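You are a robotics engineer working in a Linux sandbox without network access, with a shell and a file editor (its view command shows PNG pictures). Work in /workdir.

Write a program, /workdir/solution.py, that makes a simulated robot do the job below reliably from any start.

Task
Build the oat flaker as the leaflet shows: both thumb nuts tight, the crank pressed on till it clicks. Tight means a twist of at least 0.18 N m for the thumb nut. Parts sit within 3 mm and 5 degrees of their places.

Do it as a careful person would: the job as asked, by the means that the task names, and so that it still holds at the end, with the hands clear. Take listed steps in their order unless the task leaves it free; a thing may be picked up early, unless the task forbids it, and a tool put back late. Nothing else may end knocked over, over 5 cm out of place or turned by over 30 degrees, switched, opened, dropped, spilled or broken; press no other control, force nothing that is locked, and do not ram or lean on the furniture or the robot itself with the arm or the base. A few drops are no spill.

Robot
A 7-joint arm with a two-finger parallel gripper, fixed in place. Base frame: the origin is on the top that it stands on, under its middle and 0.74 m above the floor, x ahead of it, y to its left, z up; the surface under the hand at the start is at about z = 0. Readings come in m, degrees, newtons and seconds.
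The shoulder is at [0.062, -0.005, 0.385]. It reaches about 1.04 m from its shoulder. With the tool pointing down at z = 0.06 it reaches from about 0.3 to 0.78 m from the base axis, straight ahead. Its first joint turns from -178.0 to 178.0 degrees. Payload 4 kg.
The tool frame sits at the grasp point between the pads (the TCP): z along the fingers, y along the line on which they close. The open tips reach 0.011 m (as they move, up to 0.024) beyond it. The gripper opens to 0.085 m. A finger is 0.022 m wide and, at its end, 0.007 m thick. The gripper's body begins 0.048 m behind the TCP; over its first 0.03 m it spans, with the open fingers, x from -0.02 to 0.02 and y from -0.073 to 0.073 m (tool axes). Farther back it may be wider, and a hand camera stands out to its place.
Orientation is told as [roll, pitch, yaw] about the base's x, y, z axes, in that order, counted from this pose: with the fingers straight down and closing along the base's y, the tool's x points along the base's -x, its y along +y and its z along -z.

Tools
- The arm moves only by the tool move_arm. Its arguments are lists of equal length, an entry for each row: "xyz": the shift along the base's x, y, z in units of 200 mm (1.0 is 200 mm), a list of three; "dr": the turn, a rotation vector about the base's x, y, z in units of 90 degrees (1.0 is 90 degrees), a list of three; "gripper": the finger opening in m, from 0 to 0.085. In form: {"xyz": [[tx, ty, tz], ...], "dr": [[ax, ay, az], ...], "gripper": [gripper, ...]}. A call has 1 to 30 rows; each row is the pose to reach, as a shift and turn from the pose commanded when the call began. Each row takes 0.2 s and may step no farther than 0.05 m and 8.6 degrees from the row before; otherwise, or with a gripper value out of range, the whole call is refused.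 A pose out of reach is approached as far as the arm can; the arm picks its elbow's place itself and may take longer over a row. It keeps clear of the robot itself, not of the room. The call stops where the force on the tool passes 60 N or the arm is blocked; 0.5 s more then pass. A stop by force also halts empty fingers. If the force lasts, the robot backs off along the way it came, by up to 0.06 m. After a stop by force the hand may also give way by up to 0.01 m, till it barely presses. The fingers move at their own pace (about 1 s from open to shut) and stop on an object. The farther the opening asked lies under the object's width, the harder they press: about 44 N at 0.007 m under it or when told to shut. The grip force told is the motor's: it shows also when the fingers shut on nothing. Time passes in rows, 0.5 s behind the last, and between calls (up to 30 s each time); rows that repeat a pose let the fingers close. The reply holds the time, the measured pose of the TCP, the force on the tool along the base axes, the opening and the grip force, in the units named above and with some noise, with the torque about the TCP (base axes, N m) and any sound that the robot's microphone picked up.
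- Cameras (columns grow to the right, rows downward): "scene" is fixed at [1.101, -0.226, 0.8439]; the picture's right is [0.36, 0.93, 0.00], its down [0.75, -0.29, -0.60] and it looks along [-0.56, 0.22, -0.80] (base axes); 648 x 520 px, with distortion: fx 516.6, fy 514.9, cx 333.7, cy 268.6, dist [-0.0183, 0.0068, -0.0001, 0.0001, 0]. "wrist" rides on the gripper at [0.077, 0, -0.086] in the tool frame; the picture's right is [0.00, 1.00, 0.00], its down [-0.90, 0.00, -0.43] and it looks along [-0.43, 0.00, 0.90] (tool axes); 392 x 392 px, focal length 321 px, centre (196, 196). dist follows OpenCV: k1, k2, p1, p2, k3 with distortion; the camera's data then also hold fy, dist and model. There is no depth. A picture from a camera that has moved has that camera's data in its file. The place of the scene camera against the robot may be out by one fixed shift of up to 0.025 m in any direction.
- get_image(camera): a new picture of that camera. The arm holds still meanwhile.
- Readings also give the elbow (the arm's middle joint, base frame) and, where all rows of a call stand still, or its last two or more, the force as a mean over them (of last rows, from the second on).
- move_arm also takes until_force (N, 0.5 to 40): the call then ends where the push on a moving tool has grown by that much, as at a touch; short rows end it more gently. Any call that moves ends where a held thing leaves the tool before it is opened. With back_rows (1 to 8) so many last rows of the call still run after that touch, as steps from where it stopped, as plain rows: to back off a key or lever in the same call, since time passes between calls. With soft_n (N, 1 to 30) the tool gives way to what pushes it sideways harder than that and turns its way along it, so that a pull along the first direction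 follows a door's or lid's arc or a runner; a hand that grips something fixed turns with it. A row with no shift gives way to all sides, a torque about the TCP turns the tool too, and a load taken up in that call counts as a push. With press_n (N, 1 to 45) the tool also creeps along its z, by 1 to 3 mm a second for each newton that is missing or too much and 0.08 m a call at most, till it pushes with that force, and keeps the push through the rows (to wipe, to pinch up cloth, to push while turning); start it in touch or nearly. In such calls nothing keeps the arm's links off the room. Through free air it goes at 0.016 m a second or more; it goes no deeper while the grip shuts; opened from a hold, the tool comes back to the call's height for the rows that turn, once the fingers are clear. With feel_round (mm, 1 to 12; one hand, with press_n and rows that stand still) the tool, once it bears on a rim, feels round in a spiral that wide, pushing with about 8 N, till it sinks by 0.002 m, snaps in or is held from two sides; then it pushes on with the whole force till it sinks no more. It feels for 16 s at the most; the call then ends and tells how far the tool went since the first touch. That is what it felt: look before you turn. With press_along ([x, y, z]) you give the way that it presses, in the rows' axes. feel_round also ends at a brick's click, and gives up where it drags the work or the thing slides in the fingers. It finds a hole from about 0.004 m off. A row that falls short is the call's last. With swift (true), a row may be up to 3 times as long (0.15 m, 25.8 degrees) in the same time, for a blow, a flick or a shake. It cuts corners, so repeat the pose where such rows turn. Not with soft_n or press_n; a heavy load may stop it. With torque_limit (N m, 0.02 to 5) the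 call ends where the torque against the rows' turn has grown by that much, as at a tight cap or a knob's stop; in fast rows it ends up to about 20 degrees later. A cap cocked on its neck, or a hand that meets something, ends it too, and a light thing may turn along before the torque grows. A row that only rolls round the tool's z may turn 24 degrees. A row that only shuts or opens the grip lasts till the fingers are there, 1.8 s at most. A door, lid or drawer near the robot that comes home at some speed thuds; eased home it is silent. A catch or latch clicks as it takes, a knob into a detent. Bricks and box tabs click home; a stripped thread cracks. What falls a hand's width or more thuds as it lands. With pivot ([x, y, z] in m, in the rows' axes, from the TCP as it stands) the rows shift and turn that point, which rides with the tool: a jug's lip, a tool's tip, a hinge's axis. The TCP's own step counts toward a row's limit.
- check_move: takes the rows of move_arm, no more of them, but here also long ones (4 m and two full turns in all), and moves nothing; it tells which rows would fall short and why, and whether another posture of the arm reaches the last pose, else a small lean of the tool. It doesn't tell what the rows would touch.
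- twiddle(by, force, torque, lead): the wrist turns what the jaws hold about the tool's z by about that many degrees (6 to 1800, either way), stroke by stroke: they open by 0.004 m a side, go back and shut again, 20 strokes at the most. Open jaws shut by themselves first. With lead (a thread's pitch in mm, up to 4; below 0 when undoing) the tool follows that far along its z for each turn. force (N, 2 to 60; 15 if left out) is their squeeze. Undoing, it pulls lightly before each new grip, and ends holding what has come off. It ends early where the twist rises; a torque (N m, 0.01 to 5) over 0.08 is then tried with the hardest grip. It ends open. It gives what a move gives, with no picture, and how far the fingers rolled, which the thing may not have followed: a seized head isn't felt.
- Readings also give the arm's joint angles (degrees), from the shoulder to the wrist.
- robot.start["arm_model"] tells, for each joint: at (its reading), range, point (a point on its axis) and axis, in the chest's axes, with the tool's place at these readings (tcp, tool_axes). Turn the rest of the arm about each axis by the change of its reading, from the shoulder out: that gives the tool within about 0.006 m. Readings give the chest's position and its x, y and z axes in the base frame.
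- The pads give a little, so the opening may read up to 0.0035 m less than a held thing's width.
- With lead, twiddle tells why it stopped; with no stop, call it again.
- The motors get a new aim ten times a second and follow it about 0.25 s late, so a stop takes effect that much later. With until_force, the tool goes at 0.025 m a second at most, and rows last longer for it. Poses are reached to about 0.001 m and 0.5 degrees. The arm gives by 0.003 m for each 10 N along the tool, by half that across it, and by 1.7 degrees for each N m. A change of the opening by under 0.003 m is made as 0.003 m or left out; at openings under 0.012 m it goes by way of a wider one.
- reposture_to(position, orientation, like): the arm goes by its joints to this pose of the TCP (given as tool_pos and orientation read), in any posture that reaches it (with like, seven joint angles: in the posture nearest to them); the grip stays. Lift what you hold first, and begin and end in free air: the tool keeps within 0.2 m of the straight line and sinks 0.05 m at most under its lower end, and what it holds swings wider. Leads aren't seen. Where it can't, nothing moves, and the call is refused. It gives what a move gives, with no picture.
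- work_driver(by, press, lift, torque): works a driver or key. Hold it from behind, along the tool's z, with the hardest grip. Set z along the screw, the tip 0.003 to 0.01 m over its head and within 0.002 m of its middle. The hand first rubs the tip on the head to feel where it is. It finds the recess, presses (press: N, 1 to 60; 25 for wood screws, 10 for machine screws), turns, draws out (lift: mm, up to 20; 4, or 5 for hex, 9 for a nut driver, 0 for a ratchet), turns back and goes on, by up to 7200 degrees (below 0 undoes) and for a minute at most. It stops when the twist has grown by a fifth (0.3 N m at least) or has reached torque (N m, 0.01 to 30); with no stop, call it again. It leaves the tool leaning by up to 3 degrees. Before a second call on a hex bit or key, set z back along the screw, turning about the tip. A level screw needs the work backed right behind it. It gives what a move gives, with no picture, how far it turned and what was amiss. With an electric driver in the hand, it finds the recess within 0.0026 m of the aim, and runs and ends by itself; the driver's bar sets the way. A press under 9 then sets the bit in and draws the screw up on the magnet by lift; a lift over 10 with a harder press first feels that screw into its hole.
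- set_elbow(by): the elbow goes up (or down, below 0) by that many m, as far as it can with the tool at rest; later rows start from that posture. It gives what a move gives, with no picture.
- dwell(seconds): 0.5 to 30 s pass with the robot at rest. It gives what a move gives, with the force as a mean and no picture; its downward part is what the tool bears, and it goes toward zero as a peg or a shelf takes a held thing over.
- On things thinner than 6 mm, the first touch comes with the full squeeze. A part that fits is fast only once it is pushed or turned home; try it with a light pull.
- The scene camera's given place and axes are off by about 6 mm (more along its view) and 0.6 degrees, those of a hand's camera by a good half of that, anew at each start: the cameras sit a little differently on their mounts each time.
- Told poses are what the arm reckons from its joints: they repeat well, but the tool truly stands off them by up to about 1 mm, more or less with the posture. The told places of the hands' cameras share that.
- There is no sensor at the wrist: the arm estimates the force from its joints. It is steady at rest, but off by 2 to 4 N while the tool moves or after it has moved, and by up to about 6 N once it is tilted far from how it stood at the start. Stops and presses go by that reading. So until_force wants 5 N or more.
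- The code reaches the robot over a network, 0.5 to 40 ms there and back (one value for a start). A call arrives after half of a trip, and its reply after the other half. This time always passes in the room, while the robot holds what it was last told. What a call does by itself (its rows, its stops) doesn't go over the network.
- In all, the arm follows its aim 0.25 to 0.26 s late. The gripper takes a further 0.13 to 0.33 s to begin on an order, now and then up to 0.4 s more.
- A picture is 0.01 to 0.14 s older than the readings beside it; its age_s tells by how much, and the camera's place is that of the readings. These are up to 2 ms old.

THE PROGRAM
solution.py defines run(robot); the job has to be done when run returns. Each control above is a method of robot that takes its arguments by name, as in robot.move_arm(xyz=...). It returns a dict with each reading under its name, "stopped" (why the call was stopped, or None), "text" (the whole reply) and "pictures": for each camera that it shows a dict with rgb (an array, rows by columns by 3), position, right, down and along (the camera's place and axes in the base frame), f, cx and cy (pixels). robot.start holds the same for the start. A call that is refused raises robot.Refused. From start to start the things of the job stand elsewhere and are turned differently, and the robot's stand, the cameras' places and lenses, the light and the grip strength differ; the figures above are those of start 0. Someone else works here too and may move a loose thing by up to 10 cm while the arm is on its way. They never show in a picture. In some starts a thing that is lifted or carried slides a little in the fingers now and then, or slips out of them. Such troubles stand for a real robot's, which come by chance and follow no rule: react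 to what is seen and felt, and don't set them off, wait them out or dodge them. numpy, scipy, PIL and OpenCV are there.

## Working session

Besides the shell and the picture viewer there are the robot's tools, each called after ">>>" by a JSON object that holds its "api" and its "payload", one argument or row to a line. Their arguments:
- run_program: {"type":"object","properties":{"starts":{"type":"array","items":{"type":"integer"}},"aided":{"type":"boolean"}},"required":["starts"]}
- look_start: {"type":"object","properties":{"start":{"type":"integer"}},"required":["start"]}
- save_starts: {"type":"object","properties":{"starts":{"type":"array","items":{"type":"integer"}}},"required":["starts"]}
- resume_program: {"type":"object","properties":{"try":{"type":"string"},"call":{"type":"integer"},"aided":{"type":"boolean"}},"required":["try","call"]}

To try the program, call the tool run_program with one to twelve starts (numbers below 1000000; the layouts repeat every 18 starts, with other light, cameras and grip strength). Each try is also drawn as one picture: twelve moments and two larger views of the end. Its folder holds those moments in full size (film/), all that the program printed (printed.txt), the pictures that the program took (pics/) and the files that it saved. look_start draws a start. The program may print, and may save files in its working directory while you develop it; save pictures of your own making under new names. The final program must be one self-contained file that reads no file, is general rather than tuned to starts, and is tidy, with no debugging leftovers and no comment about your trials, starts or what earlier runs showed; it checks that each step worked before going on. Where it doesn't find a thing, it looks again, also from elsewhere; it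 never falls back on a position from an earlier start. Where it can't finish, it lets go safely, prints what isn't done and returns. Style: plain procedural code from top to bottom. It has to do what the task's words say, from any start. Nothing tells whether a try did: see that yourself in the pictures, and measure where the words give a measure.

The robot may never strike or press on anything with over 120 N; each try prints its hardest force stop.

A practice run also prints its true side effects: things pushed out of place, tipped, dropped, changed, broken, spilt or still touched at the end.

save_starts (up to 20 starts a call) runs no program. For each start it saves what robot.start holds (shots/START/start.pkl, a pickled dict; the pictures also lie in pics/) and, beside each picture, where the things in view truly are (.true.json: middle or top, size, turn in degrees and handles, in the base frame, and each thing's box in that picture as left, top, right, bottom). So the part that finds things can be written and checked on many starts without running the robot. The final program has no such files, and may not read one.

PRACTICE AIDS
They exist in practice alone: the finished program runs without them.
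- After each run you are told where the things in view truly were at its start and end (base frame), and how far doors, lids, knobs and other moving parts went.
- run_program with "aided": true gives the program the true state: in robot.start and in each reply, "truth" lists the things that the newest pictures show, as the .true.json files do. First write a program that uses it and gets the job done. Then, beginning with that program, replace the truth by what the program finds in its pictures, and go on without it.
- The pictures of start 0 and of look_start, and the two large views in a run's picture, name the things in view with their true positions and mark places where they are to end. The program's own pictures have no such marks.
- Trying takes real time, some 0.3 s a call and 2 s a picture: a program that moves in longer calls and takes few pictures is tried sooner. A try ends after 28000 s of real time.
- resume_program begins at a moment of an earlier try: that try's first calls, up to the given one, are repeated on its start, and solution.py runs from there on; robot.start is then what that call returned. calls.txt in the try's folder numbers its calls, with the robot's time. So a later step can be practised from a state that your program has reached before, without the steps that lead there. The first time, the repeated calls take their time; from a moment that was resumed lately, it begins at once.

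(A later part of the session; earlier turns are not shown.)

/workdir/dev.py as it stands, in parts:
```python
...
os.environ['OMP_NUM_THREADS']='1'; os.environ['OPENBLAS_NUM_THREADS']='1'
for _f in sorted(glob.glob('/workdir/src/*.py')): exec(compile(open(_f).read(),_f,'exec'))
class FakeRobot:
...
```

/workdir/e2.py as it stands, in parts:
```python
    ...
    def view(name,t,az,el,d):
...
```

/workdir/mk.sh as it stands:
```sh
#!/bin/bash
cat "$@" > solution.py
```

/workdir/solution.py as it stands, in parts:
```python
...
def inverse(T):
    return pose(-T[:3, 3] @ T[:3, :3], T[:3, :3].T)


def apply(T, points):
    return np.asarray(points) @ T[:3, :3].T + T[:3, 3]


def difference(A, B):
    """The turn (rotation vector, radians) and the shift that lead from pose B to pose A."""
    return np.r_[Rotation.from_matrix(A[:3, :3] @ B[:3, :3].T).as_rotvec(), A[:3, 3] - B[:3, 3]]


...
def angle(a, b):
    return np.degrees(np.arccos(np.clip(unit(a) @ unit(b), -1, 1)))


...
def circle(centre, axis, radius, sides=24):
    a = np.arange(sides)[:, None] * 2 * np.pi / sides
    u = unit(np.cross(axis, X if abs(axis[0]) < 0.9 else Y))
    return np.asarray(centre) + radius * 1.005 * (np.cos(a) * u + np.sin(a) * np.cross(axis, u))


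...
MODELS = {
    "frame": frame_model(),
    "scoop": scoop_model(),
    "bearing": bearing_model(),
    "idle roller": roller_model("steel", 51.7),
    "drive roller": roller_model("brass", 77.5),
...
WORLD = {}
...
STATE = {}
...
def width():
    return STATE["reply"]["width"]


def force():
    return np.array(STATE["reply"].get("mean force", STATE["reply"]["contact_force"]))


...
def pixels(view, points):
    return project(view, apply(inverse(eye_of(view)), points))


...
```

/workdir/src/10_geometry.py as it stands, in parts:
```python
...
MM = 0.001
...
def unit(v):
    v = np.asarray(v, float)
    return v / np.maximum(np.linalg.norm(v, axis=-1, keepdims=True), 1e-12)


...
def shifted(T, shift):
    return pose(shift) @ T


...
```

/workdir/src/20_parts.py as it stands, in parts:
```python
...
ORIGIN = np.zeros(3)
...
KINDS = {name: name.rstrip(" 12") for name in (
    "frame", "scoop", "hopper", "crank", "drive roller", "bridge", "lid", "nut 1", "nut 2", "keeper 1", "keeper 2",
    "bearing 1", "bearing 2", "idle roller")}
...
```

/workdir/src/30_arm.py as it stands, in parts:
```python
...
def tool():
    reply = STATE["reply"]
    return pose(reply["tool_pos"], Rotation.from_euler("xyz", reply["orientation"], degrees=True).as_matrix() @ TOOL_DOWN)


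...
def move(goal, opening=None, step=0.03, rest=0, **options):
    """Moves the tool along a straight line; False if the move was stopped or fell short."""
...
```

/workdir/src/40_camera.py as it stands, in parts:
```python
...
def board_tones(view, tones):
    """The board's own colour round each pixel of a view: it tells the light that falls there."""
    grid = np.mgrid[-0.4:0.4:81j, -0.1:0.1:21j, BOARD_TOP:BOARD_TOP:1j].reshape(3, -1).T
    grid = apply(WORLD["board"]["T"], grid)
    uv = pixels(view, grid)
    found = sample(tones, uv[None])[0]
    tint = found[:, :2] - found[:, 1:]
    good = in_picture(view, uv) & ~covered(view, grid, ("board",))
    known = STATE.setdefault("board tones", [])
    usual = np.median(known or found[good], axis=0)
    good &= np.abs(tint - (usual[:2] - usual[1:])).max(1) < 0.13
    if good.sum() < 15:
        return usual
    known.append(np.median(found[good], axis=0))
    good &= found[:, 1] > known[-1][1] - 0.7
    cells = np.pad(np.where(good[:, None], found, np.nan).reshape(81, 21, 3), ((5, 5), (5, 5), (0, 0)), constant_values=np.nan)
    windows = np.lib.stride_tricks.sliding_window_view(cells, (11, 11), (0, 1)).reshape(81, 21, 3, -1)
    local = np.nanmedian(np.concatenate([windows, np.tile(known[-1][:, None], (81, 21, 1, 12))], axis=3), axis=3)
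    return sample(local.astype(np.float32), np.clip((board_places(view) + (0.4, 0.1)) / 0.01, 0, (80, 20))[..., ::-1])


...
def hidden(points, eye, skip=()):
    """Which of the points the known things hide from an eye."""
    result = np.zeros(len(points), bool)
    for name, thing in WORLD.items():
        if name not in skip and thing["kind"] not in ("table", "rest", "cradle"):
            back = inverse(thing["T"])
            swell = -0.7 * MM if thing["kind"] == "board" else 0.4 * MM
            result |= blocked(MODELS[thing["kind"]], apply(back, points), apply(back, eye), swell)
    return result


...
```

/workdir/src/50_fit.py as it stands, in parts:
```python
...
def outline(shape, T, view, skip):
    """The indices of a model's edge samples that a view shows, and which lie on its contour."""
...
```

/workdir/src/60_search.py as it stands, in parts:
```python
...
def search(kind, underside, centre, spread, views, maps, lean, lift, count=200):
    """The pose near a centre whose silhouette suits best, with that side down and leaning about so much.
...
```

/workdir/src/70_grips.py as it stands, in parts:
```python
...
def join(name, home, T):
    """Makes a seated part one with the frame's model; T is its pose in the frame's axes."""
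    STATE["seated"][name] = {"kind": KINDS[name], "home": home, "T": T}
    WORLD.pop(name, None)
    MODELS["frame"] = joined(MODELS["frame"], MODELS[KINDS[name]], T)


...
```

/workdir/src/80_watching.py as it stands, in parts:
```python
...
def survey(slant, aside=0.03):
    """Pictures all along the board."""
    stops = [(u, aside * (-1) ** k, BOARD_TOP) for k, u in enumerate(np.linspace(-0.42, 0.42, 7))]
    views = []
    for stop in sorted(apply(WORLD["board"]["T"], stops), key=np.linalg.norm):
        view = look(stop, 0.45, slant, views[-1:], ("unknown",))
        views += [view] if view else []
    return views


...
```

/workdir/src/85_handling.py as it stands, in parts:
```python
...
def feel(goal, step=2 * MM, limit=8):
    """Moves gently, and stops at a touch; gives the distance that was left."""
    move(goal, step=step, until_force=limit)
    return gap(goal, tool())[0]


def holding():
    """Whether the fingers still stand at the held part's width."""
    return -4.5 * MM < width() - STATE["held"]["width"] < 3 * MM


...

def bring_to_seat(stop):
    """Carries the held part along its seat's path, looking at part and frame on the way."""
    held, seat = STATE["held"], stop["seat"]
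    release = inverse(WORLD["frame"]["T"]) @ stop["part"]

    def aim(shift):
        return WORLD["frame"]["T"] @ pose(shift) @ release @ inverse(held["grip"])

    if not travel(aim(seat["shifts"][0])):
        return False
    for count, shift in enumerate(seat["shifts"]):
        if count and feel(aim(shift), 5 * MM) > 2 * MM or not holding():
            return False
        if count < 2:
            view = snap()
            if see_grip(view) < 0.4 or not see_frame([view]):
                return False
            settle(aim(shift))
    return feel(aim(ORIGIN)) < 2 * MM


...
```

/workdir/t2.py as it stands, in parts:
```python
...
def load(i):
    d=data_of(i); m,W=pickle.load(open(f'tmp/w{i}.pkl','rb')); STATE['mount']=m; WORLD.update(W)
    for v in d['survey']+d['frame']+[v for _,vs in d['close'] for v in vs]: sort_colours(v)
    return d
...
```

```bash
cd /workdir && cat > dev_log.py <<'EOF'


import pickle, time, base64, zlib
_LOG = open('log.txt', 'w', buffering=1); _N = [0]; _D = [0]
STOP_AFTER = None
RESUME = None
def log(*a): print(f"{STATE.get('reply', {}).get('time_s', 0):.0f}s #{_N[0]}", *a, file=_LOG)
def f1(v): return '[' + ' '.join(f'{x:.1f}' for x in np.ravel(v)) + ']'
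def d6(A, B, axes=np.eye(3)):
    d = difference(A, B); return f"turn{f1(np.degrees(d[:3] @ axes))} shift{f1(1e3 * d[3:] @ axes)}"
class Spy:
    def __init__(s, r): s.r = r; s.start = r.start; s.Refused = r.Refused
    def __getattr__(s, n):
        def call(**k):
            _N[0] += 1
            try: out = getattr(s.r, n)(**k)
            except s.r.Refused as e: log('REFUSED', n, str(e)[:200]); raise
            if n not in ('move_arm', 'get_image', 'reposture_to'): log('  ', n, k, out['text'].replace('\n', ' | ')[:700])
            elif out.get('stopped') or 'sound' in out['text'] or 'short' in out['text'] or 'press_n' in k:
                log('  ', n, 'stopped:', out.get('stopped'), 'F', out.get('contact_force'), 'w', out.get('width'),
                    {a: b for a, b in out.items() if a not in ('stopped', 'text', 'time_s', 'tool_pos', 'orientation', 'contact_force', 'wrist_torque', 'width', 'gripper_force', 'joint angles', 'elbow', 'chest position', 'chest axes', 'pictures', 'truth')})
            if 'truth' in out: STATE['truth'] = out['truth']
            return out
        return call
def _save(view, tag, extra=()):
    K = 2
    im = cv2.resize(np.clip(view['rgb'], 0, 255).astype(np.uint8), None, fx=K, fy=K, interpolation=cv2.INTER_CUBIC)
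    items = [(n, MODELS[t['kind']], t['T'], (255, 0, 255)) for n, t in WORLD.items() if n in KINDS] + [('h', s, T, (0, 255, 0)) for s, T in view['holding']]
    for name, sh, T, col in items:
        idx, c = outline(sh, T, view, (name, id(sh)) if name == 'h' else (name,))
        for u in (pixels(view, apply(T, sh['point'][idx])) + 0.5) * K - 0.5: cv2.circle(im, tuple(int(round(x)) for x in u), 1, col, -1)
    _D[0] += 1; cv2.imwrite(f'd{_N[0]:04d}_{_D[0] % 10}_{tag}.jpg', im[:, :, ::-1], [1, 85])
def _wrap(name, after):
    inner = globals()[name]
    def outer(*a, **k):
        ctx = {'grip': STATE.get('held') and STATE['held']['grip'], 'frame': WORLD.get('frame', {}).get('T'), 't': time.process_time(), 'W': {n: t['T'] for n, t in WORLD.items()}}
        out = inner(*a, **k); after(out, ctx, *a, **k); return out
    globals()[name] = outer
_wrap('see_grip', lambda q, c, v: (log(f"   grip q={q:.2f}", d6(STATE['held']['grip'], c['grip'])), _save(v, 'grip')))
_wrap('see_frame', lambda ok, c, vs: (log('   frame', ok, d6(WORLD['frame']['T'], c['frame'], c['frame'][:3, :3])), _save(vs[-1], 'frame')))
_wrap('recognise', lambda r, c, n, *a, **k: STATE.get('stocked') and log(f"   recognise {n} q={r['quality']:.2f}", (f1(1e3 * apply(r['T'], MODELS[KINDS[n]]['middle'])), f"up {f1(r['T'][2, :3] * 10)}") if r['T'] is not None else ''))
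_wrap('locate', lambda ok, c, n: log('  locate', n, ok, d6(WORLD[n]['T'], c['W'][n]) if n in WORLD and n in c['W'] else ''))
_wrap('plan_for', lambda p, c, n: log('  plan', n, p and f"cost {p['cost']:.1f} x{p['transfers']} w{p['hold']['width'] * 1e3:.0f} G{f1(1e3 * inverse(p['hold']['grip'])[:3, 3])} dir{f1(10 * p['hold']['grip'][2, :3])} tilts {angle(p['take']['tool'][:3, 2], -Z):.0f},{angle(p['leave']['tool'][:3, 2], -Z):.0f} open {p['take']['opening'] * 1e3:.0f}", f"{time.process_time() - c['t']:.0f}s"))
_wrap('take', lambda ok, c, n, p: log('  take', n, ok, 'w', width(), 'F', STATE['reply']['gripper_force']))
_wrap('travel', lambda ok, c, *a, **k: ok or log('   travel failed'))
_wrap('feel', lambda left, c, *a, **k: log(f"   feel left {left * 1e3:.1f} F", f1(force())))
for _n in ('set_down', 'put_aside', 'bring_to_seat', 'let_go'): _wrap(_n, lambda ok, c, *a, _n=_n, **k: log('  ' + _n, ok))
def _seat(ok, c, n, home):
    T = STATE['seated'][n]['T'] if ok else inverse(WORLD['frame']['T']) @ WORLD[n]['T'] if n in WORLD and 'frame' in WORLD else home
    log('  check_seat', n, ok, d6(T, home))
_wrap('check_seat', _seat)
def _stock(ok, c):
    STATE['stocked'] = True
    log('stock', ok, 'mount', d6(STATE['mount'], STATE['told mount']), 'missing', [n for n in KINDS if n not in WORLD])
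_wrap('take_stock', _stock)
_install, _run, _take_stock, _connect = install, run, take_stock, connect
def _checkpoint(tag):
    keep = {k: v for k, v in STATE.items() if k not in ('robot', 'reply', 'truth')}
    pickle.dump((keep, dict(WORLD), {k: v for k, v in STATE['reply'].items() if k != 'pictures'}), open(f"ck_{_N[0]:04d}_{tag.replace(' ', '')}.pkl", 'wb'))
def install(name):
    if name in STATE['seated']: return True
    _checkpoint(name); log('INSTALL', name)
    ok = _install(name); log('INSTALLED' if ok else 'FAILED', name)
    if name == STOP_AFTER: _checkpoint('end'); return False
    return ok
def _restore(robot):
    n, (keep, world, reply) = pickle.loads(zlib.decompress(base64.b64decode(RESUME)))
    _N[0] = n; STATE.clear(); STATE.update(keep, robot=robot, reply=reply); WORLD.clear(); WORLD.update(world)
    for name, part in list(STATE['seated'].items()): join(name, part['home'], part['T'])
def run(robot):
    global take_stock, connect
    if RESUME: connect, take_stock = _restore, lambda: True
    _run(Spy(robot))
EOF
cat > build.py <<'EOF'
"""python build.py [--stop NAME] [--resume runs/X/ck_..pkl] [--extra file] [--final]"""
import sys,glob,pickle,zlib,base64,re,os
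a=sys.argv[1:]; opt=lambda k: a[a.index(k)+1] if k in a else None
s=''.join(open(f).read() for f in sorted(glob.glob('/workdir/src/*.py')))
if '--final' not in a:
    d=open('/workdir/dev_log.py').read()
    if opt('--stop'): d=d.replace('STOP_AFTER = None','STOP_AFTER = %r'%opt('--stop'))
    if opt('--resume'):
        f=glob.glob(opt('--resume'))[0]; n=int(re.search(r'ck_(\d+)',f).group(1))
        d=d.replace('RESUME = None','RESUME = %r'%base64.b64encode(zlib.compress(pickle.dumps((n,pickle.load(open(f,'rb')))))))
        print('resume',os.path.basename(os.path.dirname(f)),'call',n)
    s+=d
    if opt('--extra'): s+='\n\n'+open(opt('--extra')).read()
compile(s,'solution.py','exec'); open('/workdir/solution.py','w').write(s)
EOF
python build.py --stop bridge && python -c "
exec(open('dev.py').read()); print('ok')"
```

```text
ok
```

>>> {"api": "run_program", "payload": {
  "starts": [15]
}}

```text
start 15: the program crashed; ended at 22 s after 17 calls; force stops 0; side effects: none; picture: runs/012_start15/film.png
truly, at the start (base frame, m): flaker frame middle [0.4, -0.325, 0.076], turned 0.0 degrees; flake scoop middle [0.01, -0.328, 0.032], turned 0.0 degrees; bearing bar middle [0.46, -0.184, 0.025], turned -160.0 degrees; keeper bar middle [0.071, -0.232, 0.02], turned -82.0 degrees; bearing bar middle [0.558, -0.364, 0.025], turned 64.0 degrees; keeper bar middle [0.349, -0.198, 0.02], turned 80.0 degrees; drive roller middle [0.688, -0.323, 0.029], turned -90.0 degrees; idle roller middle [0.125, -0.323, 0.029], turned -90.0 degrees; bridge plate middle [0.215, -0.245, 0.026], turned 0.0 degrees; hopper middle [0.564, -0.215, 0.047], turned -111.0 degrees; hopper lid middle [0.674, -0.209, 0.03], turned -14.0 degrees; thumb nut middle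 [0.222, -0.319, 0.021], turned 98.0 degrees; thumb nut middle [0.423, -0.419, 0.021], turned -42.0 degrees; crank handle middle [0.772, -0.25, 0.024], turned 90.0 degrees; flaker board middle [0.4, -0.3, 0.011], turned 0.0 degrees; flaker leaflet middle [0.4, -0.02, 0.133], turned 0.0 degrees
truly, at the end (base frame, m): flaker frame middle [0.4, -0.325, 0.076], turned 0.0 degrees; flake scoop middle [0.01, -0.328, 0.032], turned 0.0 degrees; bearing bar middle [0.46, -0.184, 0.025], turned -160.0 degrees; keeper bar middle [0.071, -0.232, 0.02], turned -82.0 degrees; bearing bar middle [0.558, -0.364, 0.025], turned 64.0 degrees; keeper bar middle [0.349, -0.198, 0.02], turned 80.0 degrees; drive roller middle [0.688, -0.323, 0.029], turned -90.0 degrees; idle roller middle [0.125, -0.323, 0.029], turned -90.0 degrees; bridge plate middle [0.215, -0.245, 0.026], turned 0.0 degrees; hopper middle [0.564, -0.215, 0.047], turned -111.0 degrees; hopper lid middle [0.674, -0.209, 0.03], turned -14.0 degrees; thumb nut middle [0.222, -0.319, 0.021], turned 98.0 degrees; thumb nut middle [0.423, -0.419, 0.021], turned -42.0 degrees; crank handle middle [0.772, -0.25, 0.024], turned 90.0 degrees
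  ret = um.true_divide(
solution.py:630: RuntimeWarning: overflow encountered in divide
  return np.clip((value - zero) / (one - zero), 0, 1)
  r = _umath_linalg.det(a, signature=signature)
Traceback (most recent call last):
  File "solution.py", line 1793, in run
    _run(Spy(robot))
    ~~~~^^^^^^^^^^^^
  File "solution.py", line 1713, in run
    if not take_stock():
           ~~~~~~~~~~^^
  File "solution.py", line 1757, in outer
    out = inner(*a, **k); after(out, ctx, *a, **k); return out
  File "solution.py", line 1479, in take_stock
    find_board(views)
    ~~~~~~~~~~^^^^^^^
  File "solution.py", line 1114, in find_board
    fits = [fit("board", T, views, ("board",), LEVEL, (18, 14, 10, 8, 6, 4, 3, 2, 1.5)) for T in guesses]
            ~~~^^^^^^^^^^^^^^^^^^^^^^^^^^^^^^^^^^^^^^^^^^^^^^^^^^^^^^^^^^^^^^^^^^^^^^^^
  File "solution.py", line 911, in fit
    adjust([thing], views, reaches)
    ~~~~~~^^^^^^^^^^^^^^^^^^^^^^^^^
  File "solution.py", line 871, in adjust
    H[own, own], b[own] = thing["prior"], thing["prior"] @ difference(guesses[k], thing["T"])
                                                           ~~~~~~~~~~^^^^^^^^^^^^^^^^^^^^^^^^
  File "solution.py", line 54, in difference
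    return np.r_[Rotation.from_matrix(A[:3, :3] @ B[:3, :3].T).as_rotvec(), A[:3, 3] - B[:3, 3]]
                 ~~~~~~~~~~~~~~~~~~~~^^^^^^^^^^^^^^^^^^^^^^^^^
  File "scipy/spatial/transform/_rotation.pyx", line 1159, in scipy.spatial.transform._rotation.Rotation.from_matrix
numpy.linalg.LinAlgError: SVD did not converge
```

```bash
cd /workdir && python - <<'EOF'
s=open('src/40_camera.py').read()
s=s.replace('not in ("table", "rest", "cradle"):','not in ("table", "rest", "cradle", "unknown"):')
s=s.replace("usual = np.median(known or found[good], axis=0)","usual = np.median(known or (found[good] if good.any() else tones.reshape(-1, 3)), axis=0)")
open('src/40_camera.py','w').write(s)
s=open('src/80_watching.py').read()
s=s.replace(', views[-1:], ("unknown",))',', views[-1:])')
open('src/80_watching.py','w').write(s)
EOF
python build.py --stop bridge; wc -l solution.py
```

```text
1793 solution.py
```

>>> {"api": "run_program", "payload": {
  "starts": [15]
}}

```text
start 15: the program ran to its end; ended at 1362 s after 977 calls; force stops 0; side effects: none; picture: runs/013_start15/film.png
truly, at the start (base frame, m): flaker frame middle [0.4, -0.325, 0.076], turned 0.0 degrees; flake scoop middle [0.01, -0.328, 0.032], turned 0.0 degrees; bearing bar middle [0.46, -0.184, 0.025], turned -160.0 degrees; keeper bar middle [0.071, -0.232, 0.02], turned -82.0 degrees; bearing bar middle [0.558, -0.364, 0.025], turned 64.0 degrees; keeper bar middle [0.349, -0.198, 0.02], turned 80.0 degrees; drive roller middle [0.688, -0.323, 0.029], turned -90.0 degrees; idle roller middle [0.125, -0.323, 0.029], turned -90.0 degrees; bridge plate middle [0.215, -0.245, 0.026], turned 0.0 degrees; hopper middle [0.564, -0.215, 0.047], turned -111.0 degrees; hopper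 lid middle [0.674, -0.209, 0.03], turned -14.0 degrees; thumb nut middle [0.222, -0.319, 0.021], turned 98.0 degrees; thumb nut middle [0.423, -0.419, 0.021], turned -42.0 degrees; crank handle middle [0.772, -0.25, 0.024], turned 90.0 degrees; flaker board middle [0.4, -0.3, 0.011], turned 0.0 degrees; flaker leaflet middle [0.4, -0.02, 0.133], turned 0.0 degrees
truly, at the end (base frame, m): flaker frame middle [0.4, -0.325, 0.076], turned 0.0 degrees; flake scoop middle [0.4, -0.338, 0.048], turned 0.0 degrees; bearing bar middle [0.282, -0.368, 0.025], turned 180.0 degrees; keeper bar middle [0.071, -0.232, 0.02], turned -82.0 degrees; bearing bar middle [0.358, -0.324, 0.096], turned 0.0 degrees; keeper bar middle [0.349, -0.198, 0.02], turned 80.0 degrees; drive roller middle [0.688, -0.323, 0.029], turned -90.0 degrees; idle roller middle [0.125, -0.323, 0.029], turned -90.0 degrees; bridge plate middle [0.215, -0.245, 0.026], turned 0.0 degrees; hopper middle [0.564, -0.215, 0.047], turned -111.0 degrees; hopper lid middle [0.674, -0.209, 0.03], turned -14.0 degrees; thumb nut middle [0.222, -0.319, 0.021], turned 98.0 degrees; thumb nut middle [0.423, -0.419, 0.021], turned -42.0 degrees; crank handle middle [0.772, -0.25, 0.024], turned 90.0 degrees; flaker board middle [0.4, -0.3, 0.011], turned 0.0 degrees; flaker leaflet middle [0.4, -0.02, 0.133], turned 0.0 degrees
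Not fitted: bearing 2, idle roller, drive roller, keeper 1, keeper 2, bridge, nut 1, nut 2, hopper, lid, crank
```

```bash
cd /workdir; head -90 runs/013_start15/log.txt | cut -c1-190
```

```text
6s #6 REFUSED reposture_to it found no way there; nothing moved
6s #6    travel failed
6s #7 REFUSED reposture_to it found no way there; nothing moved
6s #7    travel failed
40s #25 stock True mount turn[-0.0 -0.0 0.1] shift[2.8 -0.3 -4.9] missing []
40s #25 INSTALL scoop
69s #29    recognise scoop q=0.94 ('[9.6 -328.4 31.8]', 'up [0.0 -0.0 10.0]')
69s #29   locate scoop True turn[0.7 1.3 -0.0] shift[0.9 0.4 0.6]
69s #29   plan scoop cost 5.0 x1 w2 G[0.0 -41.6 54.2] dir[0.0 0.0 -10.0] tilts 0,0 open 16 1s
87s #36    feel left 0.5 F [-0.7 0.1 2.9]
89s #37    feel left 0.4 F [-1.2 0.0 2.4]
92s #40    grip q=0.80 turn[0.1 -0.6 0.1] shift[0.6 0.0 -0.6]
92s #40   take scoop True w 0.0027 F 37.5
95s #42    grip q=0.89 turn[0.0 0.2 0.4] shift[0.4 -0.0 -0.1]
95s #42    frame True turn[0.0 0.0 -0.2] shift[0.8 1.6 -0.2]
102s #46    feel left 0.5 F [-1.6 0.5 2.2]
102s #47    grip q=0.90 turn[-0.1 -0.1 -0.1] shift[0.1 0.0 0.2]
102s #47    frame True turn[-0.0 0.0 0.4] shift[-0.6 -0.2 0.3]
106s #51    feel left 0.5 F [-1.6 -1.3 1.8]
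109s #52    feel left 0.1 F [0.0 -1.1 1.6]
110s #53    feel left 1.3 F [-1.3 -0.2 6.0]
110s #53   bring_to_seat True
113s #55   let_go None
119s #59    frame True turn[0.1 -0.2 -0.2] shift[0.4 -0.8 0.2]
119s #59   check_seat scoop True turn[-0.4 0.1 0.5] shift[-0.5 0.5 0.7]
119s #59 INSTALLED scoop
119s #59 INSTALL bearing 1
126s #65    recognise bearing 1 q=1.00 ('[558.8 -363.4 24.9]', 'up [0.1 0.0 10.0]')
126s #65   locate bearing 1 True turn[0.0 0.0 0.1] shift[-0.2 0.5 0.1]
126s #65   plan bearing 1 cost 4.9 x1 w16 G[0.0 18.0 27.7] dir[0.0 0.0 -10.0] tilts 0,0 open 30 5s
138s #72    feel left 0.7 F [-1.8 -0.6 2.3]
141s #73    feel left 0.2 F [-0.1 0.4 0.8]
143s #76    grip q=0.91 turn[0.1 -1.2 -0.1] shift[0.3 0.0 -1.0]
143s #76   take bearing 1 True w 0.016 F 43.1
149s #80    grip q=0.95 turn[0.1 0.5 0.1] shift[0.6 -0.0 -0.5]
149s #80    frame True turn[-0.1 -0.1 0.1] shift[-0.1 -0.7 -0.3]
153s #84    feel left 0.6 F [-0.5 -1.1 2.2]
153s #85    grip q=0.94 turn[0.0 -0.1 0.1] shift[-0.0 -0.0 -0.0]
153s #85    frame True turn[-0.2 -0.1 -0.0] shift[0.1 -0.0 0.3]
155s #89    move_arm stopped: stopped in row 12: the force on the tool changed by as much as was asked; the commanded pose now lies on the row's line, as far along as the tool got F [-1.4, -
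158s #89    feel left 42.6 F [-1.4 -1.7 3.1]
158s #89   bring_to_seat False
164s #94    grip q=0.93 turn[-0.0 -0.2 -0.1] shift[-0.3 0.0 0.2]
169s #98    feel left 1.6 F [-1.7 0.0 2.6]
171s #100   let_go None
171s #100   set_down True
171s #100   put_aside None
176s #104    recognise frame q=0.87 ('[400.3 -326.8 76.0]', 'up [0.0 -0.0 10.0]')
176s #104   locate frame True turn[-0.2 0.2 -0.1] shift[-0.4 0.4 -1.3]
185s #110    recognise bearing 1 q=0.92 ('[283.2 -367.6 24.6]', 'up [-0.0 0.0 10.0]')
185s #110   locate bearing 1 True turn[-0.3 0.5 -179.9] shift[1.0 1.6 -1.3]
185s #110   plan bearing 1 cost 5.1 x1 w16 G[0.0 37.0 34.7] dir[0.0 0.0 -10.0] tilts 0,0 open 30 4s
202s #118    feel left 0.4 F [-1.9 -0.5 2.4]
204s #119    feel left 0.9 F [-2.4 0.3 0.9]
207s #122    grip q=0.90 turn[-0.2 0.4 0.0] shift[0.7 0.0 -0.3]
207s #122   take bearing 1 True w 0.016 F 43.5
211s #126    grip q=0.91 turn[-0.0 0.2 -0.0] shift[0.4 0.0 -0.3]
211s #126    frame True turn[0.0 -0.1 0.1] shift[0.4 -0.6 1.0]
214s #130    feel left 1.1 F [-1.2 -0.1 1.6]
214s #131    grip q=0.90 turn[0.1 0.0 0.0] shift[0.1 -0.0 -0.1]
214s #131    frame True turn[0.0 -0.1 -0.0] shift[-0.0 0.1 0.2]
217s #135    move_arm stopped: stopped in row 5: the force on the tool changed by as much as was asked; the commanded pose now lies on the row's line, as far along as the tool got F [-1.1, -
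218s #135    feel left 54.6 F [-1.1 -0.3 1.6]
218s #135   bring_to_seat False
222s #138    grip q=0.90 turn[-0.1 -0.2 0.1] shift[-0.3 -0.0 0.2]
226s #142    move_arm stopped: stopped in row 12: the force on the tool changed by as much as was asked; the commanded pose now lies on the row's line, as far along as the tool got F [-1.1, 
229s #142    feel left 2.0 F [-1.1 0.1 2.6]
232s #144   let_go None
232s #144   set_down True
232s #144   put_aside None
238s #150    recognise frame q=0.87 ('[400.5 -326.7 75.3]', 'up [-0.0 -0.0 10.0]')
238s #150   locate frame True turn[-0.1 0.2 -0.0] shift[-0.2 0.5 -1.8]
248s #156    recognise bearing 1 q=1.01 ('[280.8 -368.9 24.6]', 'up [0.0 0.0 10.0]')
248s #156   locate bearing 1 True turn[0.0 0.1 0.2] shift[-1.0 0.9 -1.4]
248s #156   plan bearing 1 cost 4.9 x1 w16 G[0.0 18.0 27.7] dir[0.0 0.0 -10.0] tilts 0,0 open 30 4s
261s #163    feel left 0.5 F [-1.6 0.2 1.0]
263s #164    feel left 0.6 F [-1.8 0.8 1.5]
266s #167    grip q=0.91 turn[0.1 -0.6 0.1] shift[0.7 -0.0 -1.2]
266s #167   take bearing 1 True w 0.016 F 42.6
272s #171    grip q=0.98 turn[-0.1 0.2 -0.1] shift[0.3 0.0 -0.4]
272s #171    frame True turn[-0.1 -0.1 0.0] shift[-0.1 -1.2 1.7]
275s #175    feel left 0.9 F [-1.1 -1.2 1.5]
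275s #176    grip q=0.95 turn[-0.0 -0.2 -0.0] shift[-0.0 0.0 -0.0]
275s #176    frame True turn[-0.0 -0.1 -0.1] shift[0.2 -0.1 0.3]
278s #180    move_arm stopped: stopped in row 12: the force on the tool changed by as much as was asked; the commanded pose now lies on the row's line, as far along as the tool got F [-1.3, 
281s #180    feel left 42.2 F [-1.3 -0.1 1.3]
281s #180   bring_to_seat False
287s #185    grip q=0.92 turn[0.2 0.1 0.2] shift[-0.2 -0.0 0.3]
292s #189    feel left 1.7 F [-0.7 0.1 3.5]
295s #191   let_go None
```

```bash
cd /workdir && grep -E "INSTALL|FAILED|plan|check_seat|bring_to" -B1 runs/013_start15/log.txt | grep -E "INSTALL|FAILED|plan|check_seat|feel" | cut -c1-120 | tail -62; ls runs/013_start15/d*.jpg | head -12
```

```text
40s #25 INSTALL scoop
69s #29   plan scoop cost 5.0 x1 w2 G[0.0 -41.6 54.2] dir[0.0 0.0 -10.0] tilts 0,0 open 16 1s
110s #53    feel left 1.3 F [-1.3 -0.2 6.0]
119s #59   check_seat scoop True turn[-0.4 0.1 0.5] shift[-0.5 0.5 0.7]
119s #59 INSTALLED scoop
119s #59 INSTALL bearing 1
126s #65   plan bearing 1 cost 4.9 x1 w16 G[0.0 18.0 27.7] dir[0.0 0.0 -10.0] tilts 0,0 open 30 5s
158s #89    feel left 42.6 F [-1.4 -1.7 3.1]
185s #110   plan bearing 1 cost 5.1 x1 w16 G[0.0 37.0 34.7] dir[0.0 0.0 -10.0] tilts 0,0 open 30 4s
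218s #135    feel left 54.6 F [-1.1 -0.3 1.6]
248s #156   plan bearing 1 cost 4.9 x1 w16 G[0.0 18.0 27.7] dir[0.0 0.0 -10.0] tilts 0,0 open 30 4s
281s #180    feel left 42.2 F [-1.3 -0.1 1.3]
312s #203   plan bearing 1 cost 4.9 x1 w16 G[0.0 18.0 27.7] dir[0.0 0.0 -10.0] tilts 0,0 open 30 4s
344s #226    feel left 42.2 F [-0.8 1.4 1.4]
375s #249   plan bearing 1 cost 4.9 x1 w16 G[0.0 18.0 27.7] dir[0.0 0.0 -10.0] tilts 0,0 open 30 3s
406s #270    feel left 42.6 F [-1.1 -1.1 2.7]
436s #293   plan bearing 1 cost 4.9 x1 w16 G[0.0 18.0 27.7] dir[0.0 0.0 -10.0] tilts 0,0 open 30 4s
469s #316    feel left 42.3 F [-1.9 -1.2 3.4]
500s #339   plan bearing 1 cost 4.9 x1 w16 G[0.0 18.0 27.7] dir[0.0 0.0 -10.0] tilts 0,0 open 30 4s
532s #362    feel left 42.4 F [-1.3 -1.7 1.4]
563s #385   plan bearing 1 cost 4.9 x1 w16 G[0.0 18.0 27.7] dir[0.0 0.0 -10.0] tilts 0,0 open 30 4s
595s #408    feel left 42.3 F [-0.3 1.7 1.7]
626s #431   plan bearing 1 cost 4.9 x1 w16 G[0.0 18.0 27.7] dir[0.0 0.0 -10.0] tilts 0,0 open 30 4s
662s #454    feel left 1.4 F [-0.2 -0.6 3.0]
670s #460   check_seat bearing 1 True turn[0.2 1.3 0.1] shift[-0.2 0.5 0.7]
670s #460 INSTALLED bearing 1
670s #460 INSTALL bearing 2
676s #464   plan bearing 2 cost 5.0 x1 w16 G[0.0 18.0 27.7] dir[0.0 0.0 -10.0] tilts 0,0 open 30 2s
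708s #488    feel left 42.5 F [-1.3 -0.5 2.0]
741s #511   plan bearing 2 cost 5.1 x1 w16 G[0.0 37.0 34.7] dir[0.0 0.0 -10.0] tilts 0,0 open 30 3s
771s #534    feel left 54.1 F [-0.2 0.4 2.9]
801s #557   plan bearing 2 cost 5.0 x1 w16 G[0.0 18.0 27.7] dir[0.0 0.0 -10.0] tilts 0,0 open 30 3s
830s #578    feel left 42.4 F [-2.3 -0.4 2.5]
858s #599   plan bearing 2 cost 5.1 x1 w16 G[0.0 37.0 34.7] dir[0.0 0.0 -10.0] tilts 0,0 open 30 3s
891s #624    feel left 42.3 F [-1.3 -0.5 1.8]
918s #643   plan bearing 2 cost 4.9 x1 w16 G[0.0 18.0 27.7] dir[0.0 0.0 -10.0] tilts 0,0 open 30 3s
947s #666    feel left 54.7 F [-0.9 0.1 1.6]
973s #685   plan bearing 2 cost 4.9 x1 w16 G[0.0 18.0 27.7] dir[0.0 0.0 -10.0] tilts 0,0 open 30 3s
1003s #708    feel left 42.7 F [-2.4 -1.3 3.2]
1031s #727   plan bearing 2 cost 4.9 x1 w16 G[0.0 18.0 27.7] dir[0.0 0.0 -10.0] tilts 0,0 open 30 3s
1061s #749    feel left 42.7 F [-2.0 0.7 3.2]
1086s #768   plan bearing 2 cost 4.9 x1 w16 G[0.0 18.0 27.7] dir[0.0 0.0 -10.0] tilts 0,0 open 30 3s
1116s #791    feel left 42.5 F [-0.6 -1.1 2.2]
1145s #812   plan bearing 2 cost 5.1 x1 w16 G[0.0 18.0 34.7] dir[0.0 0.0 -10.0] tilts 0,0 open 30 3s
1173s #835    feel left 54.9 F [-0.8 -0.7 2.7]
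1199s #854   plan bearing 2 cost 4.9 x1 w16 G[0.0 18.0 27.7] dir[0.0 0.0 -10.0] tilts 0,0 open 30 3s
1227s #877    feel left 42.6 F [-0.6 0.6 1.9]
1253s #896   plan bearing 2 cost 4.9 x1 w16 G[0.0 18.0 27.7] dir[0.0 0.0 -10.0] tilts 0,0 open 30 3s
1284s #919    feel left 42.7 F [0.8 -1.9 2.8]
1310s #938   plan bearing 2 cost 4.9 x1 w16 G[0.0 18.0 27.7] dir[0.0 0.0 -10.0] tilts 0,0 open 30 3s
1340s #961    feel left 54.4 F [-0.2 -0.7 1.9]
1359s #976 FAILED bearing 2
runs/013_start15/d0040_1_grip.jpg
runs/013_start15/d0042_2_grip.jpg
runs/013_start15/d0042_3_frame.jpg
runs/013_start15/d0047_4_grip.jpg
runs/013_start15/d0047_5_frame.jpg
runs/013_start15/d0059_6_frame.jpg
runs/013_start15/d0076_7_grip.jpg
runs/013_start15/d0080_8_grip.jpg
runs/013_start15/d0080_9_frame.jpg
runs/013_start15/d0085_0_grip.jpg
runs/013_start15/d0085_1_frame.jpg
runs/013_start15/d0094_2_grip.jpg
```

```bash
cd /workdir && cat > tl.py <<'EOF'
import sys,cv2,numpy as np,glob
# tl.py out cols size files...
n=int(sys.argv[2]); S=int(sys.argv[3]); fs=[f for p in sys.argv[4:] for f in sorted(glob.glob(p))]
ims=[]
for f in fs:
    im=cv2.imread(f); im=cv2.resize(im,(S,int(S*im.shape[0]/im.shape[1])),interpolation=cv2.INTER_AREA if S<im.shape[1] else cv2.INTER_CUBIC)
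    im=cv2.copyMakeBorder(im,0,max(0,S-im.shape[0]),0,0,cv2.BORDER_CONSTANT)[:S]
    cv2.putText(im,f.split('/')[-1][:-4],(4,14),0,0.5,(0,0,255),1); ims.append(im)
while len(ims)%n: ims.append(ims[0]*0)
cv2.imwrite(sys.argv[1],np.vstack([np.hstack(ims[i:i+n]) for i in range(0,len(ims),n)]))
EOF
python tl.py tmp/a.png 2 700 runs/013_start15/d0085_1_frame.jpg runs/013_start15/d0047_5_frame.jpg; ls runs/013_start15/film
```

```text
00_0s.png
01_38s.png
02_102s.png
03_149s.png
04_215s.png
05_302s.png
06_478s.png
07_670s.png
08_875s.png
09_1027s.png
10_1199s.png
11_1362s.png
```

View /workdir/tmp/a.png

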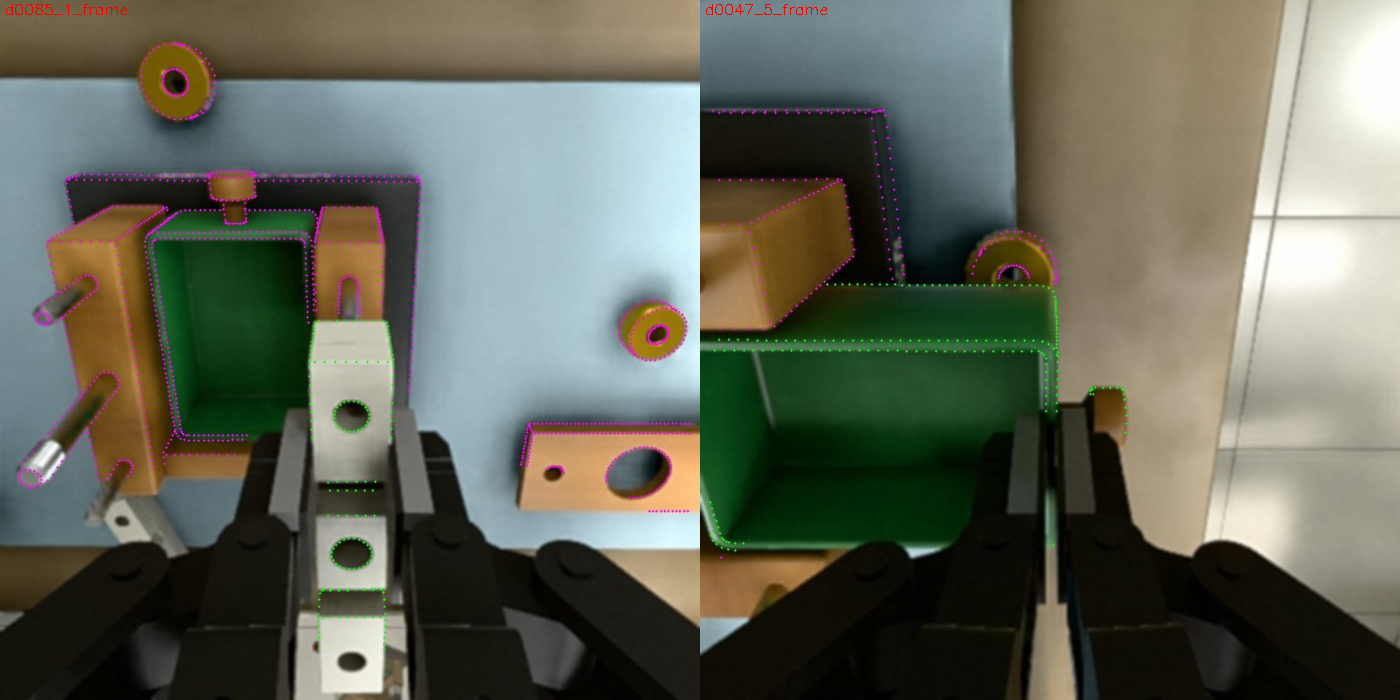

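```bash
cd /workdir && python - <<'EOF'
s=open('src/85_handling.py').read()
s=s.replace('''    return feel(aim(ORIGIN)) < 2 * MM
''','''    return work_in(aim(ORIGIN), -unit(seat["path"][-1]))
''')
s=s.replace('''def bring_to_seat(stop):''','''def work_in(goal, along):
    """Slides the held part home, and feels round for the way wherever it catches."""
    for _ in range(5):
        ahead = (goal[:3, 3] - tool()[:3, 3]) @ along
        if ahead < 1.5 * MM or feel(shifted(tool(), ahead * along)) < 1.5 * MM:
            return True
        if not holding():
            return False
        move(tool(), rest=2, press_n=9, feel_round=3, press_along=along.tolist())
    return False


def bring_to_seat(stop):''')
open('src/85_handling.py','w').write(s)
s=open('dev_log.py').read()
s=s.replace('''            _N[0] += 1
''','''            _N[0] += 1; before = tool() if 'reply' in STATE else None
''')
s=s.replace('''            if 'truth' in out''','''            if 'press_n' in k: log('     moved (tool axes)', f1(1e3 * (np.array(out['tool_pos']) - before[:3, 3]) @ before[:3, :3]), out['text'].replace('\\n', ' | ')[:330])
            if 'truth' in out''')
s=s.replace("out.get('stopped'), 'F'","str(out.get('stopped'))[:62], 'F'")
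open('dev_log.py','w').write(s)
EOF
python build.py --stop bridge --resume 'runs/013_start15/ck_*_bearing1.pkl'; sed -n 58,61p runs/013_start15/calls.txt
```

```text
resume 013_start15 call 59
58 120.1 s move_arm
59 121.9 s move_arm
60 122.9 s move_arm
61 122.9 s get_image
```

```bash
cd /workdir && sed -n 55,58p runs/013_start15/calls.txt; sed -i "s/except s.r.Refused as e: log(/except s.r.Refused as e: _N[0] -= 1; log(/" dev_log.py; cp runs/013_start15/ck_0059_bearing1.pkl tmp/ck_0057_b.pkl; python build.py --stop bridge --resume 'tmp/ck_0057_b.pkl'
```

```text
55 114.0 s get_image
56 118.7 s reposture_to
57 118.7 s get_image
58 120.1 s move_arm
resume tmp call 57
```

>>> {"api": "resume_program", "payload": {
  "try": "013_start15",
  "call": 57
}}

```text
start 15: the program ran to its end; ended at 342 s after 126 calls; force stops 0; side effects: none; picture: runs/014_start15/film.png
truly, at the start (base frame, m): flaker frame middle [0.4, -0.325, 0.076], turned 0.0 degrees; flake scoop middle [0.01, -0.328, 0.032], turned 0.0 degrees; bearing bar middle [0.46, -0.184, 0.025], turned -160.0 degrees; keeper bar middle [0.071, -0.232, 0.02], turned -82.0 degrees; bearing bar middle [0.558, -0.364, 0.025], turned 64.0 degrees; keeper bar middle [0.349, -0.198, 0.02], turned 80.0 degrees; drive roller middle [0.688, -0.323, 0.029], turned -90.0 degrees; idle roller middle [0.125, -0.323, 0.029], turned -90.0 degrees; bridge plate middle [0.215, -0.245, 0.026], turned 0.0 degrees; hopper middle [0.564, -0.215, 0.047], turned -111.0 degrees; hopper lid middle [0.674, -0.209, 0.03], turned -14.0 degrees; thumb nut middle [0.222, -0.319, 0.021], turned 98.0 degrees; thumb nut middle [0.423, -0.419, 0.021], turned -42.0 degrees; crank handle middle [0.772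, -0.25, 0.024], turned 90.0 degrees; flaker board middle [0.4, -0.3, 0.011], turned 0.0 degrees; flaker leaflet middle [0.4, -0.02, 0.133], turned 0.0 degrees
truly, at the end (base frame, m): flaker frame middle [0.4, -0.325, 0.076], turned 0.0 degrees; flake scoop middle [0.4, -0.339, 0.048], turned 0.0 degrees; bearing bar middle [0.442, -0.325, 0.096], turned -180.0 degrees; keeper bar middle [0.071, -0.232, 0.02], turned -82.0 degrees; bearing bar middle [0.358, -0.324, 0.096], turned 0.0 degrees; keeper bar middle [0.349, -0.198, 0.02], turned 80.0 degrees; drive roller middle [0.688, -0.323, 0.029], turned -90.0 degrees; idle roller middle [0.402, -0.309, 0.101], turned -90.0 degrees; bridge plate middle [0.215, -0.245, 0.026], turned 0.0 degrees; hopper middle [0.564, -0.215, 0.047], turned -111.0 degrees; hopper lid middle [0.674, -0.209, 0.03], turned -14.0 degrees; thumb nut middle [0.222, -0.319, 0.021], turned 98.0 degrees; thumb nut middle [0.423, -0.419, 0.021], turned -42.0 degrees; crank handle middle [0.772, -0.25, 0.024], turned 90.0 degrees; flaker leaflet middle [0.4, -0.02, 0.133], turned 0.0 degrees; flaker board middle [0.4, -0.3, 0.011], turned 0.0 degrees
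Not fitted: idle roller, drive roller, keeper 1, keeper 2, bridge, nut 1, nut 2, hopper, lid, crank
```

```bash
cd /workdir; cat runs/014_start15/log.txt | cut -c1-420 | grep -v "grip q\|frame True"
```

```text
119s #57 INSTALL bearing 1
126s #63    recognise bearing 1 q=1.01 ('[558.7 -363.4 24.8]', 'up [0.1 0.0 10.0]')
126s #63   locate bearing 1 True turn[0.0 0.0 0.1] shift[-0.4 0.6 0.0]
126s #63   plan bearing 1 cost 4.9 x1 w16 G[0.0 18.0 27.7] dir[0.0 0.0 -10.0] tilts 0,0 open 30 5s
140s #70    feel left 1.6 F [-1.0 0.0 1.4]
142s #71    feel left 1.0 F [-1.8 -0.2 0.7]
144s #74   take bearing 1 True w 0.016 F 42.7
154s #82    feel left 0.6 F [-1.5 0.5 1.4]
156s #87    move_arm stopped: stopped in row 12: the force on the tool changed by as much as F [-2.0, 0.0, 2.6] w 0.016 {"joints allow a turn about the tool's z of": [190.0, -270.0], 'stopped in row 12': "the force on the tool changed by as much as was asked; the commanded pose now lies on the row's line, as far along as the tool got"}
159s #87    feel left 42.6 F [-2.0 0.0 2.6]
159s #88    move_arm stopped: stopped in row 3: it sank and bears again, or is held from two F [-0.6, -1.3, 1.7] w 0.016 {'mean force': [-1.96, 0.47, 6.39], "joints allow a turn about the tool's z of": [190.0, -270.0], 'the tool went since the first touch': [0.0001, -0.0006, -0.0409], 'stopped in row 3': 'it sank and bears again, or is held from two sides; the commanded pose is now the measured one'}
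159s #88      moved (tool axes) [0.3 -0.6 41.0] time_s: 165.3 | tool_pos: [0.3582, -0.3437, 0.1137] | orientation: [-0.7, 0.4, 89.5] | contact_force: [-0.6, -1.3, 1.7] | mean force: [-1.96, 0.47, 6.39] | wrist_torque: [0.53, -0.24, -0.04] | width: 0.016 | gripper_force: 43.3 | joint angles: [-48.2, 43.1, 1.7, 105.6, -2.7, 30.6, -38.6] | elbow: [0.248, -0.2179, 0.692] | joints
166s #89    feel left 1.6 F [-1.6 -0.7 7.7]
166s #90    move_arm stopped: None F [-10.2, 1.9, 9.4] w 0.016 {'mean force': [-2.49, 0.69, 8.53], "joints allow a turn about the tool's z of": [190.0, -270.0], 'the tool went since the first touch': [0.0003, 0.0002, -0.0004]}
166s #90      moved (tool axes) [-0.1 -0.4 0.4] time_s: 182.8 | tool_pos: [0.3587, -0.3439, 0.1133] | orientation: [-0.1, 2.5, 90.1] | contact_force: [-10.2, 1.9, 9.4] | mean force: [-2.49, 0.69, 8.53] | wrist_torque: [-0.13, -0.18, -0.25] | width: 0.016 | gripper_force: 42.7 | joint angles: [-45.2, 42.8, 4.3, 106.9, -2.8, 28.6, -39.1] | elbow: [0.258, -0.2069, 0.6931] | join
183s #90   bring_to_seat True
186s #92   let_go None
190s #96   check_seat bearing 1 True turn[0.1 1.1 0.5] shift[-0.4 -0.4 0.7]
190s #96 INSTALLED bearing 1
190s #96 INSTALL bearing 2
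195s #100    recognise bearing 2 q=0.89 ('[460.4 -183.8 24.6]', 'up [0.0 -0.0 10.0]')
195s #100   locate bearing 2 True turn[0.2 -0.7 -0.0] shift[-0.1 -1.1 0.3]
195s #100   plan bearing 2 cost 5.0 x1 w16 G[0.0 18.0 27.7] dir[0.0 0.0 -10.0] tilts 0,0 open 30 3s
208s #107    feel left 0.9 F [-1.9 0.1 1.4]
210s #108    feel left 0.8 F [-0.7 0.0 2.9]
214s #111   take bearing 2 True w 0.016 F 43.0
223s #119    feel left 1.2 F [-1.3 0.1 2.0]
225s #124    move_arm stopped: stopped in row 12: the force on the tool changed by as much as F [-1.5, -0.8, 3.9] w 0.016 {"joints allow a turn about the tool's z of": [170.0, -270.0], 'stopped in row 12': "the force on the tool changed by as much as was asked; the commanded pose now lies on the row's line, as far along as the tool got"}
228s #124    feel left 42.5 F [-1.5 -0.8 3.9]
228s #125    move_arm stopped: stopped in row 3: it sank and bears again, or is held from two F [-1.1, 1.1, 4.3] w 0.016 {'mean force': [-1.5, -0.98, 8.39], "joints allow a turn about the tool's z of": [170.0, -270.0], 'the tool went since the first touch': [-0.0002, -0.0016, -0.0409], 'stopped in row 3': 'it sank and bears again, or is held from two sides; the commanded pose is now the measured one'}
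228s #125      moved (tool axes) [1.5 0.7 40.9] time_s: 236.5 | tool_pos: [0.4414, -0.3433, 0.1132] | orientation: [-0.6, 0.0, 89.0] | contact_force: [-1.1, 1.1, 4.3] | mean force: [-1.5, -0.98, 8.39] | wrist_torque: [0.24, -0.13, -0.13] | width: 0.016 | gripper_force: 42.8 | joint angles: [-38.4, 47.9, 6.5, 93.1, -8.4, 38.9, -41.8] | elbow: [0.302, -0.1981, 0.6662] | joints 
237s #126    feel left 1.5 F [-1.0 1.1 4.9]
237s #127    move_arm stopped: None F [-4.6, -3.6, 7.8] w 0.016 {'mean force': [-2.35, 0.88, 8.85], "joints allow a turn about the tool's z of": [170.0, -280.0], 'the tool went since the first touch': [-0.0001, 0.0022, -0.0004]}
237s #127      moved (tool axes) [-2.2 -0.2 0.4] time_s: 254.1 | tool_pos: [0.4417, -0.3411, 0.1128] | orientation: [-0.3, 2.9, 88.2] | contact_force: [-4.6, -3.6, 7.8] | mean force: [-2.35, 0.88, 8.85] | wrist_torque: [-0.19, -0.2, 0.39] | width: 0.016 | gripper_force: 42.9 | joint angles: [-34.8, 47.3, 9.5, 95.5, -8.4, 35.8, -44.0] | elbow: [0.311, -0.181, 0.6699] | joints a
254s #127   bring_to_seat True
258s #129   let_go None
263s #133   check_seat bearing 2 True turn[0.0 0.6 -1.0] shift[1.0 1.1 0.5]
263s #133 INSTALLED bearing 2
263s #133 INSTALL idle roller
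273s #139    recognise idle roller q=0.83 ('[125.4 -323.1 28.5]', 'up [-0.0 0.2 10.0]')
273s #139   locate idle roller True turn[0.0 -0.0 0.2] shift[1.4 -0.3 0.0]
273s #139   plan idle roller cost 3.8 x1 w30 G[0.0 0.0 16.9] dir[0.0 0.0 -10.0] tilts 1,5 open 44 1s
284s #144    feel left 0.5 F [-0.9 -1.0 1.3]
286s #145    feel left 1.2 F [-0.7 -0.3 1.1]
289s #148   take idle roller True w 0.0296 F 42.9
300s #156    feel left 1.4 F [-0.6 -0.2 -0.9]
302s #161    move_arm stopped: stopped in row 4: the force on the tool changed by as much as  F [-0.7, -0.1, -1.0] w 0.0296 {"joints allow a turn about the tool's z of": [270.0, -190.0], 'stopped in row 4': "the force on the tool changed by as much as was asked; the commanded pose now lies on the row's line, as far along as the tool got"}
304s #161    feel left 21.0 F [-0.7 -0.1 -1.0]
304s #162    move_arm stopped: stopped in row 3: it sank and bears again, or is held from two F [-1.4, -0.1, 0.2] w 0.0296 {'mean force': [-0.86, -0.92, 4.73], "joints allow a turn about the tool's z of": [270.0, -190.0], 'the tool went since the first touch': [0.0035, 0.0007, -0.0194], 'stopped in row 3': 'it sank and bears again, or is held from two sides; the commanded pose is now the measured one'}
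304s #162      moved (tool axes) [3.6 -2.1 19.5] time_s: 309.8 | tool_pos: [0.4012, -0.3072, 0.1173] | orientation: [5.0, 0.4, -179.9] | contact_force: [-1.4, -0.1, 0.2] | mean force: [-0.86, -0.92, 4.73] | wrist_torque: [0.09, -0.38, -0.08] | width: 0.0296 | gripper_force: 42.7 | joint angles: [-38.8, 42.0, 1.3, 107.8, 6.0, 26.9, 34.6] | elbow: [0.276, -0.1812, 0.6969] | join
310s #162   bring_to_seat True
312s #164   let_go None
316s #168   check_seat idle roller False turn[0.0 0.3 0.6] shift[2.4 1.7 0.8]
322s #172    recognise idle roller q=0.51 ('[402.3 -307.6 102.5]', 'up [0.0 0.8 10.0]')
331s #178    recognise idle roller q=0.74 ('[394.5 -103.4 15.0]', 'up [0.0 -0.0 10.0]')
331s #178    recognise idle roller q=0.36 ('[175.9 -205.4 29.0]', 'up [-0.0 0.0 10.0]')
331s #178    recognise idle roller q=0.52 ('[223.8 -117.4 37.8]', 'up [-6.5 1.1 7.5]')
331s #178    recognise idle roller q=0.00 
331s #178    recognise idle roller q=0.60 ('[537.6 -503.4 15.0]', 'up [0.0 0.0 10.0]')
331s #178    recognise idle roller q=0.00 
338s #182    recognise idle roller q=0.64 ('[392.2 -101.1 14.5]', 'up [0.0 0.0 10.0]')
338s #182   locate idle roller True turn[4.7 0.0 -0.1] shift[-10.8 206.2 -87.9]
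338s #182   plan idle roller None 4s
338s #182 FAILED idle roller
```

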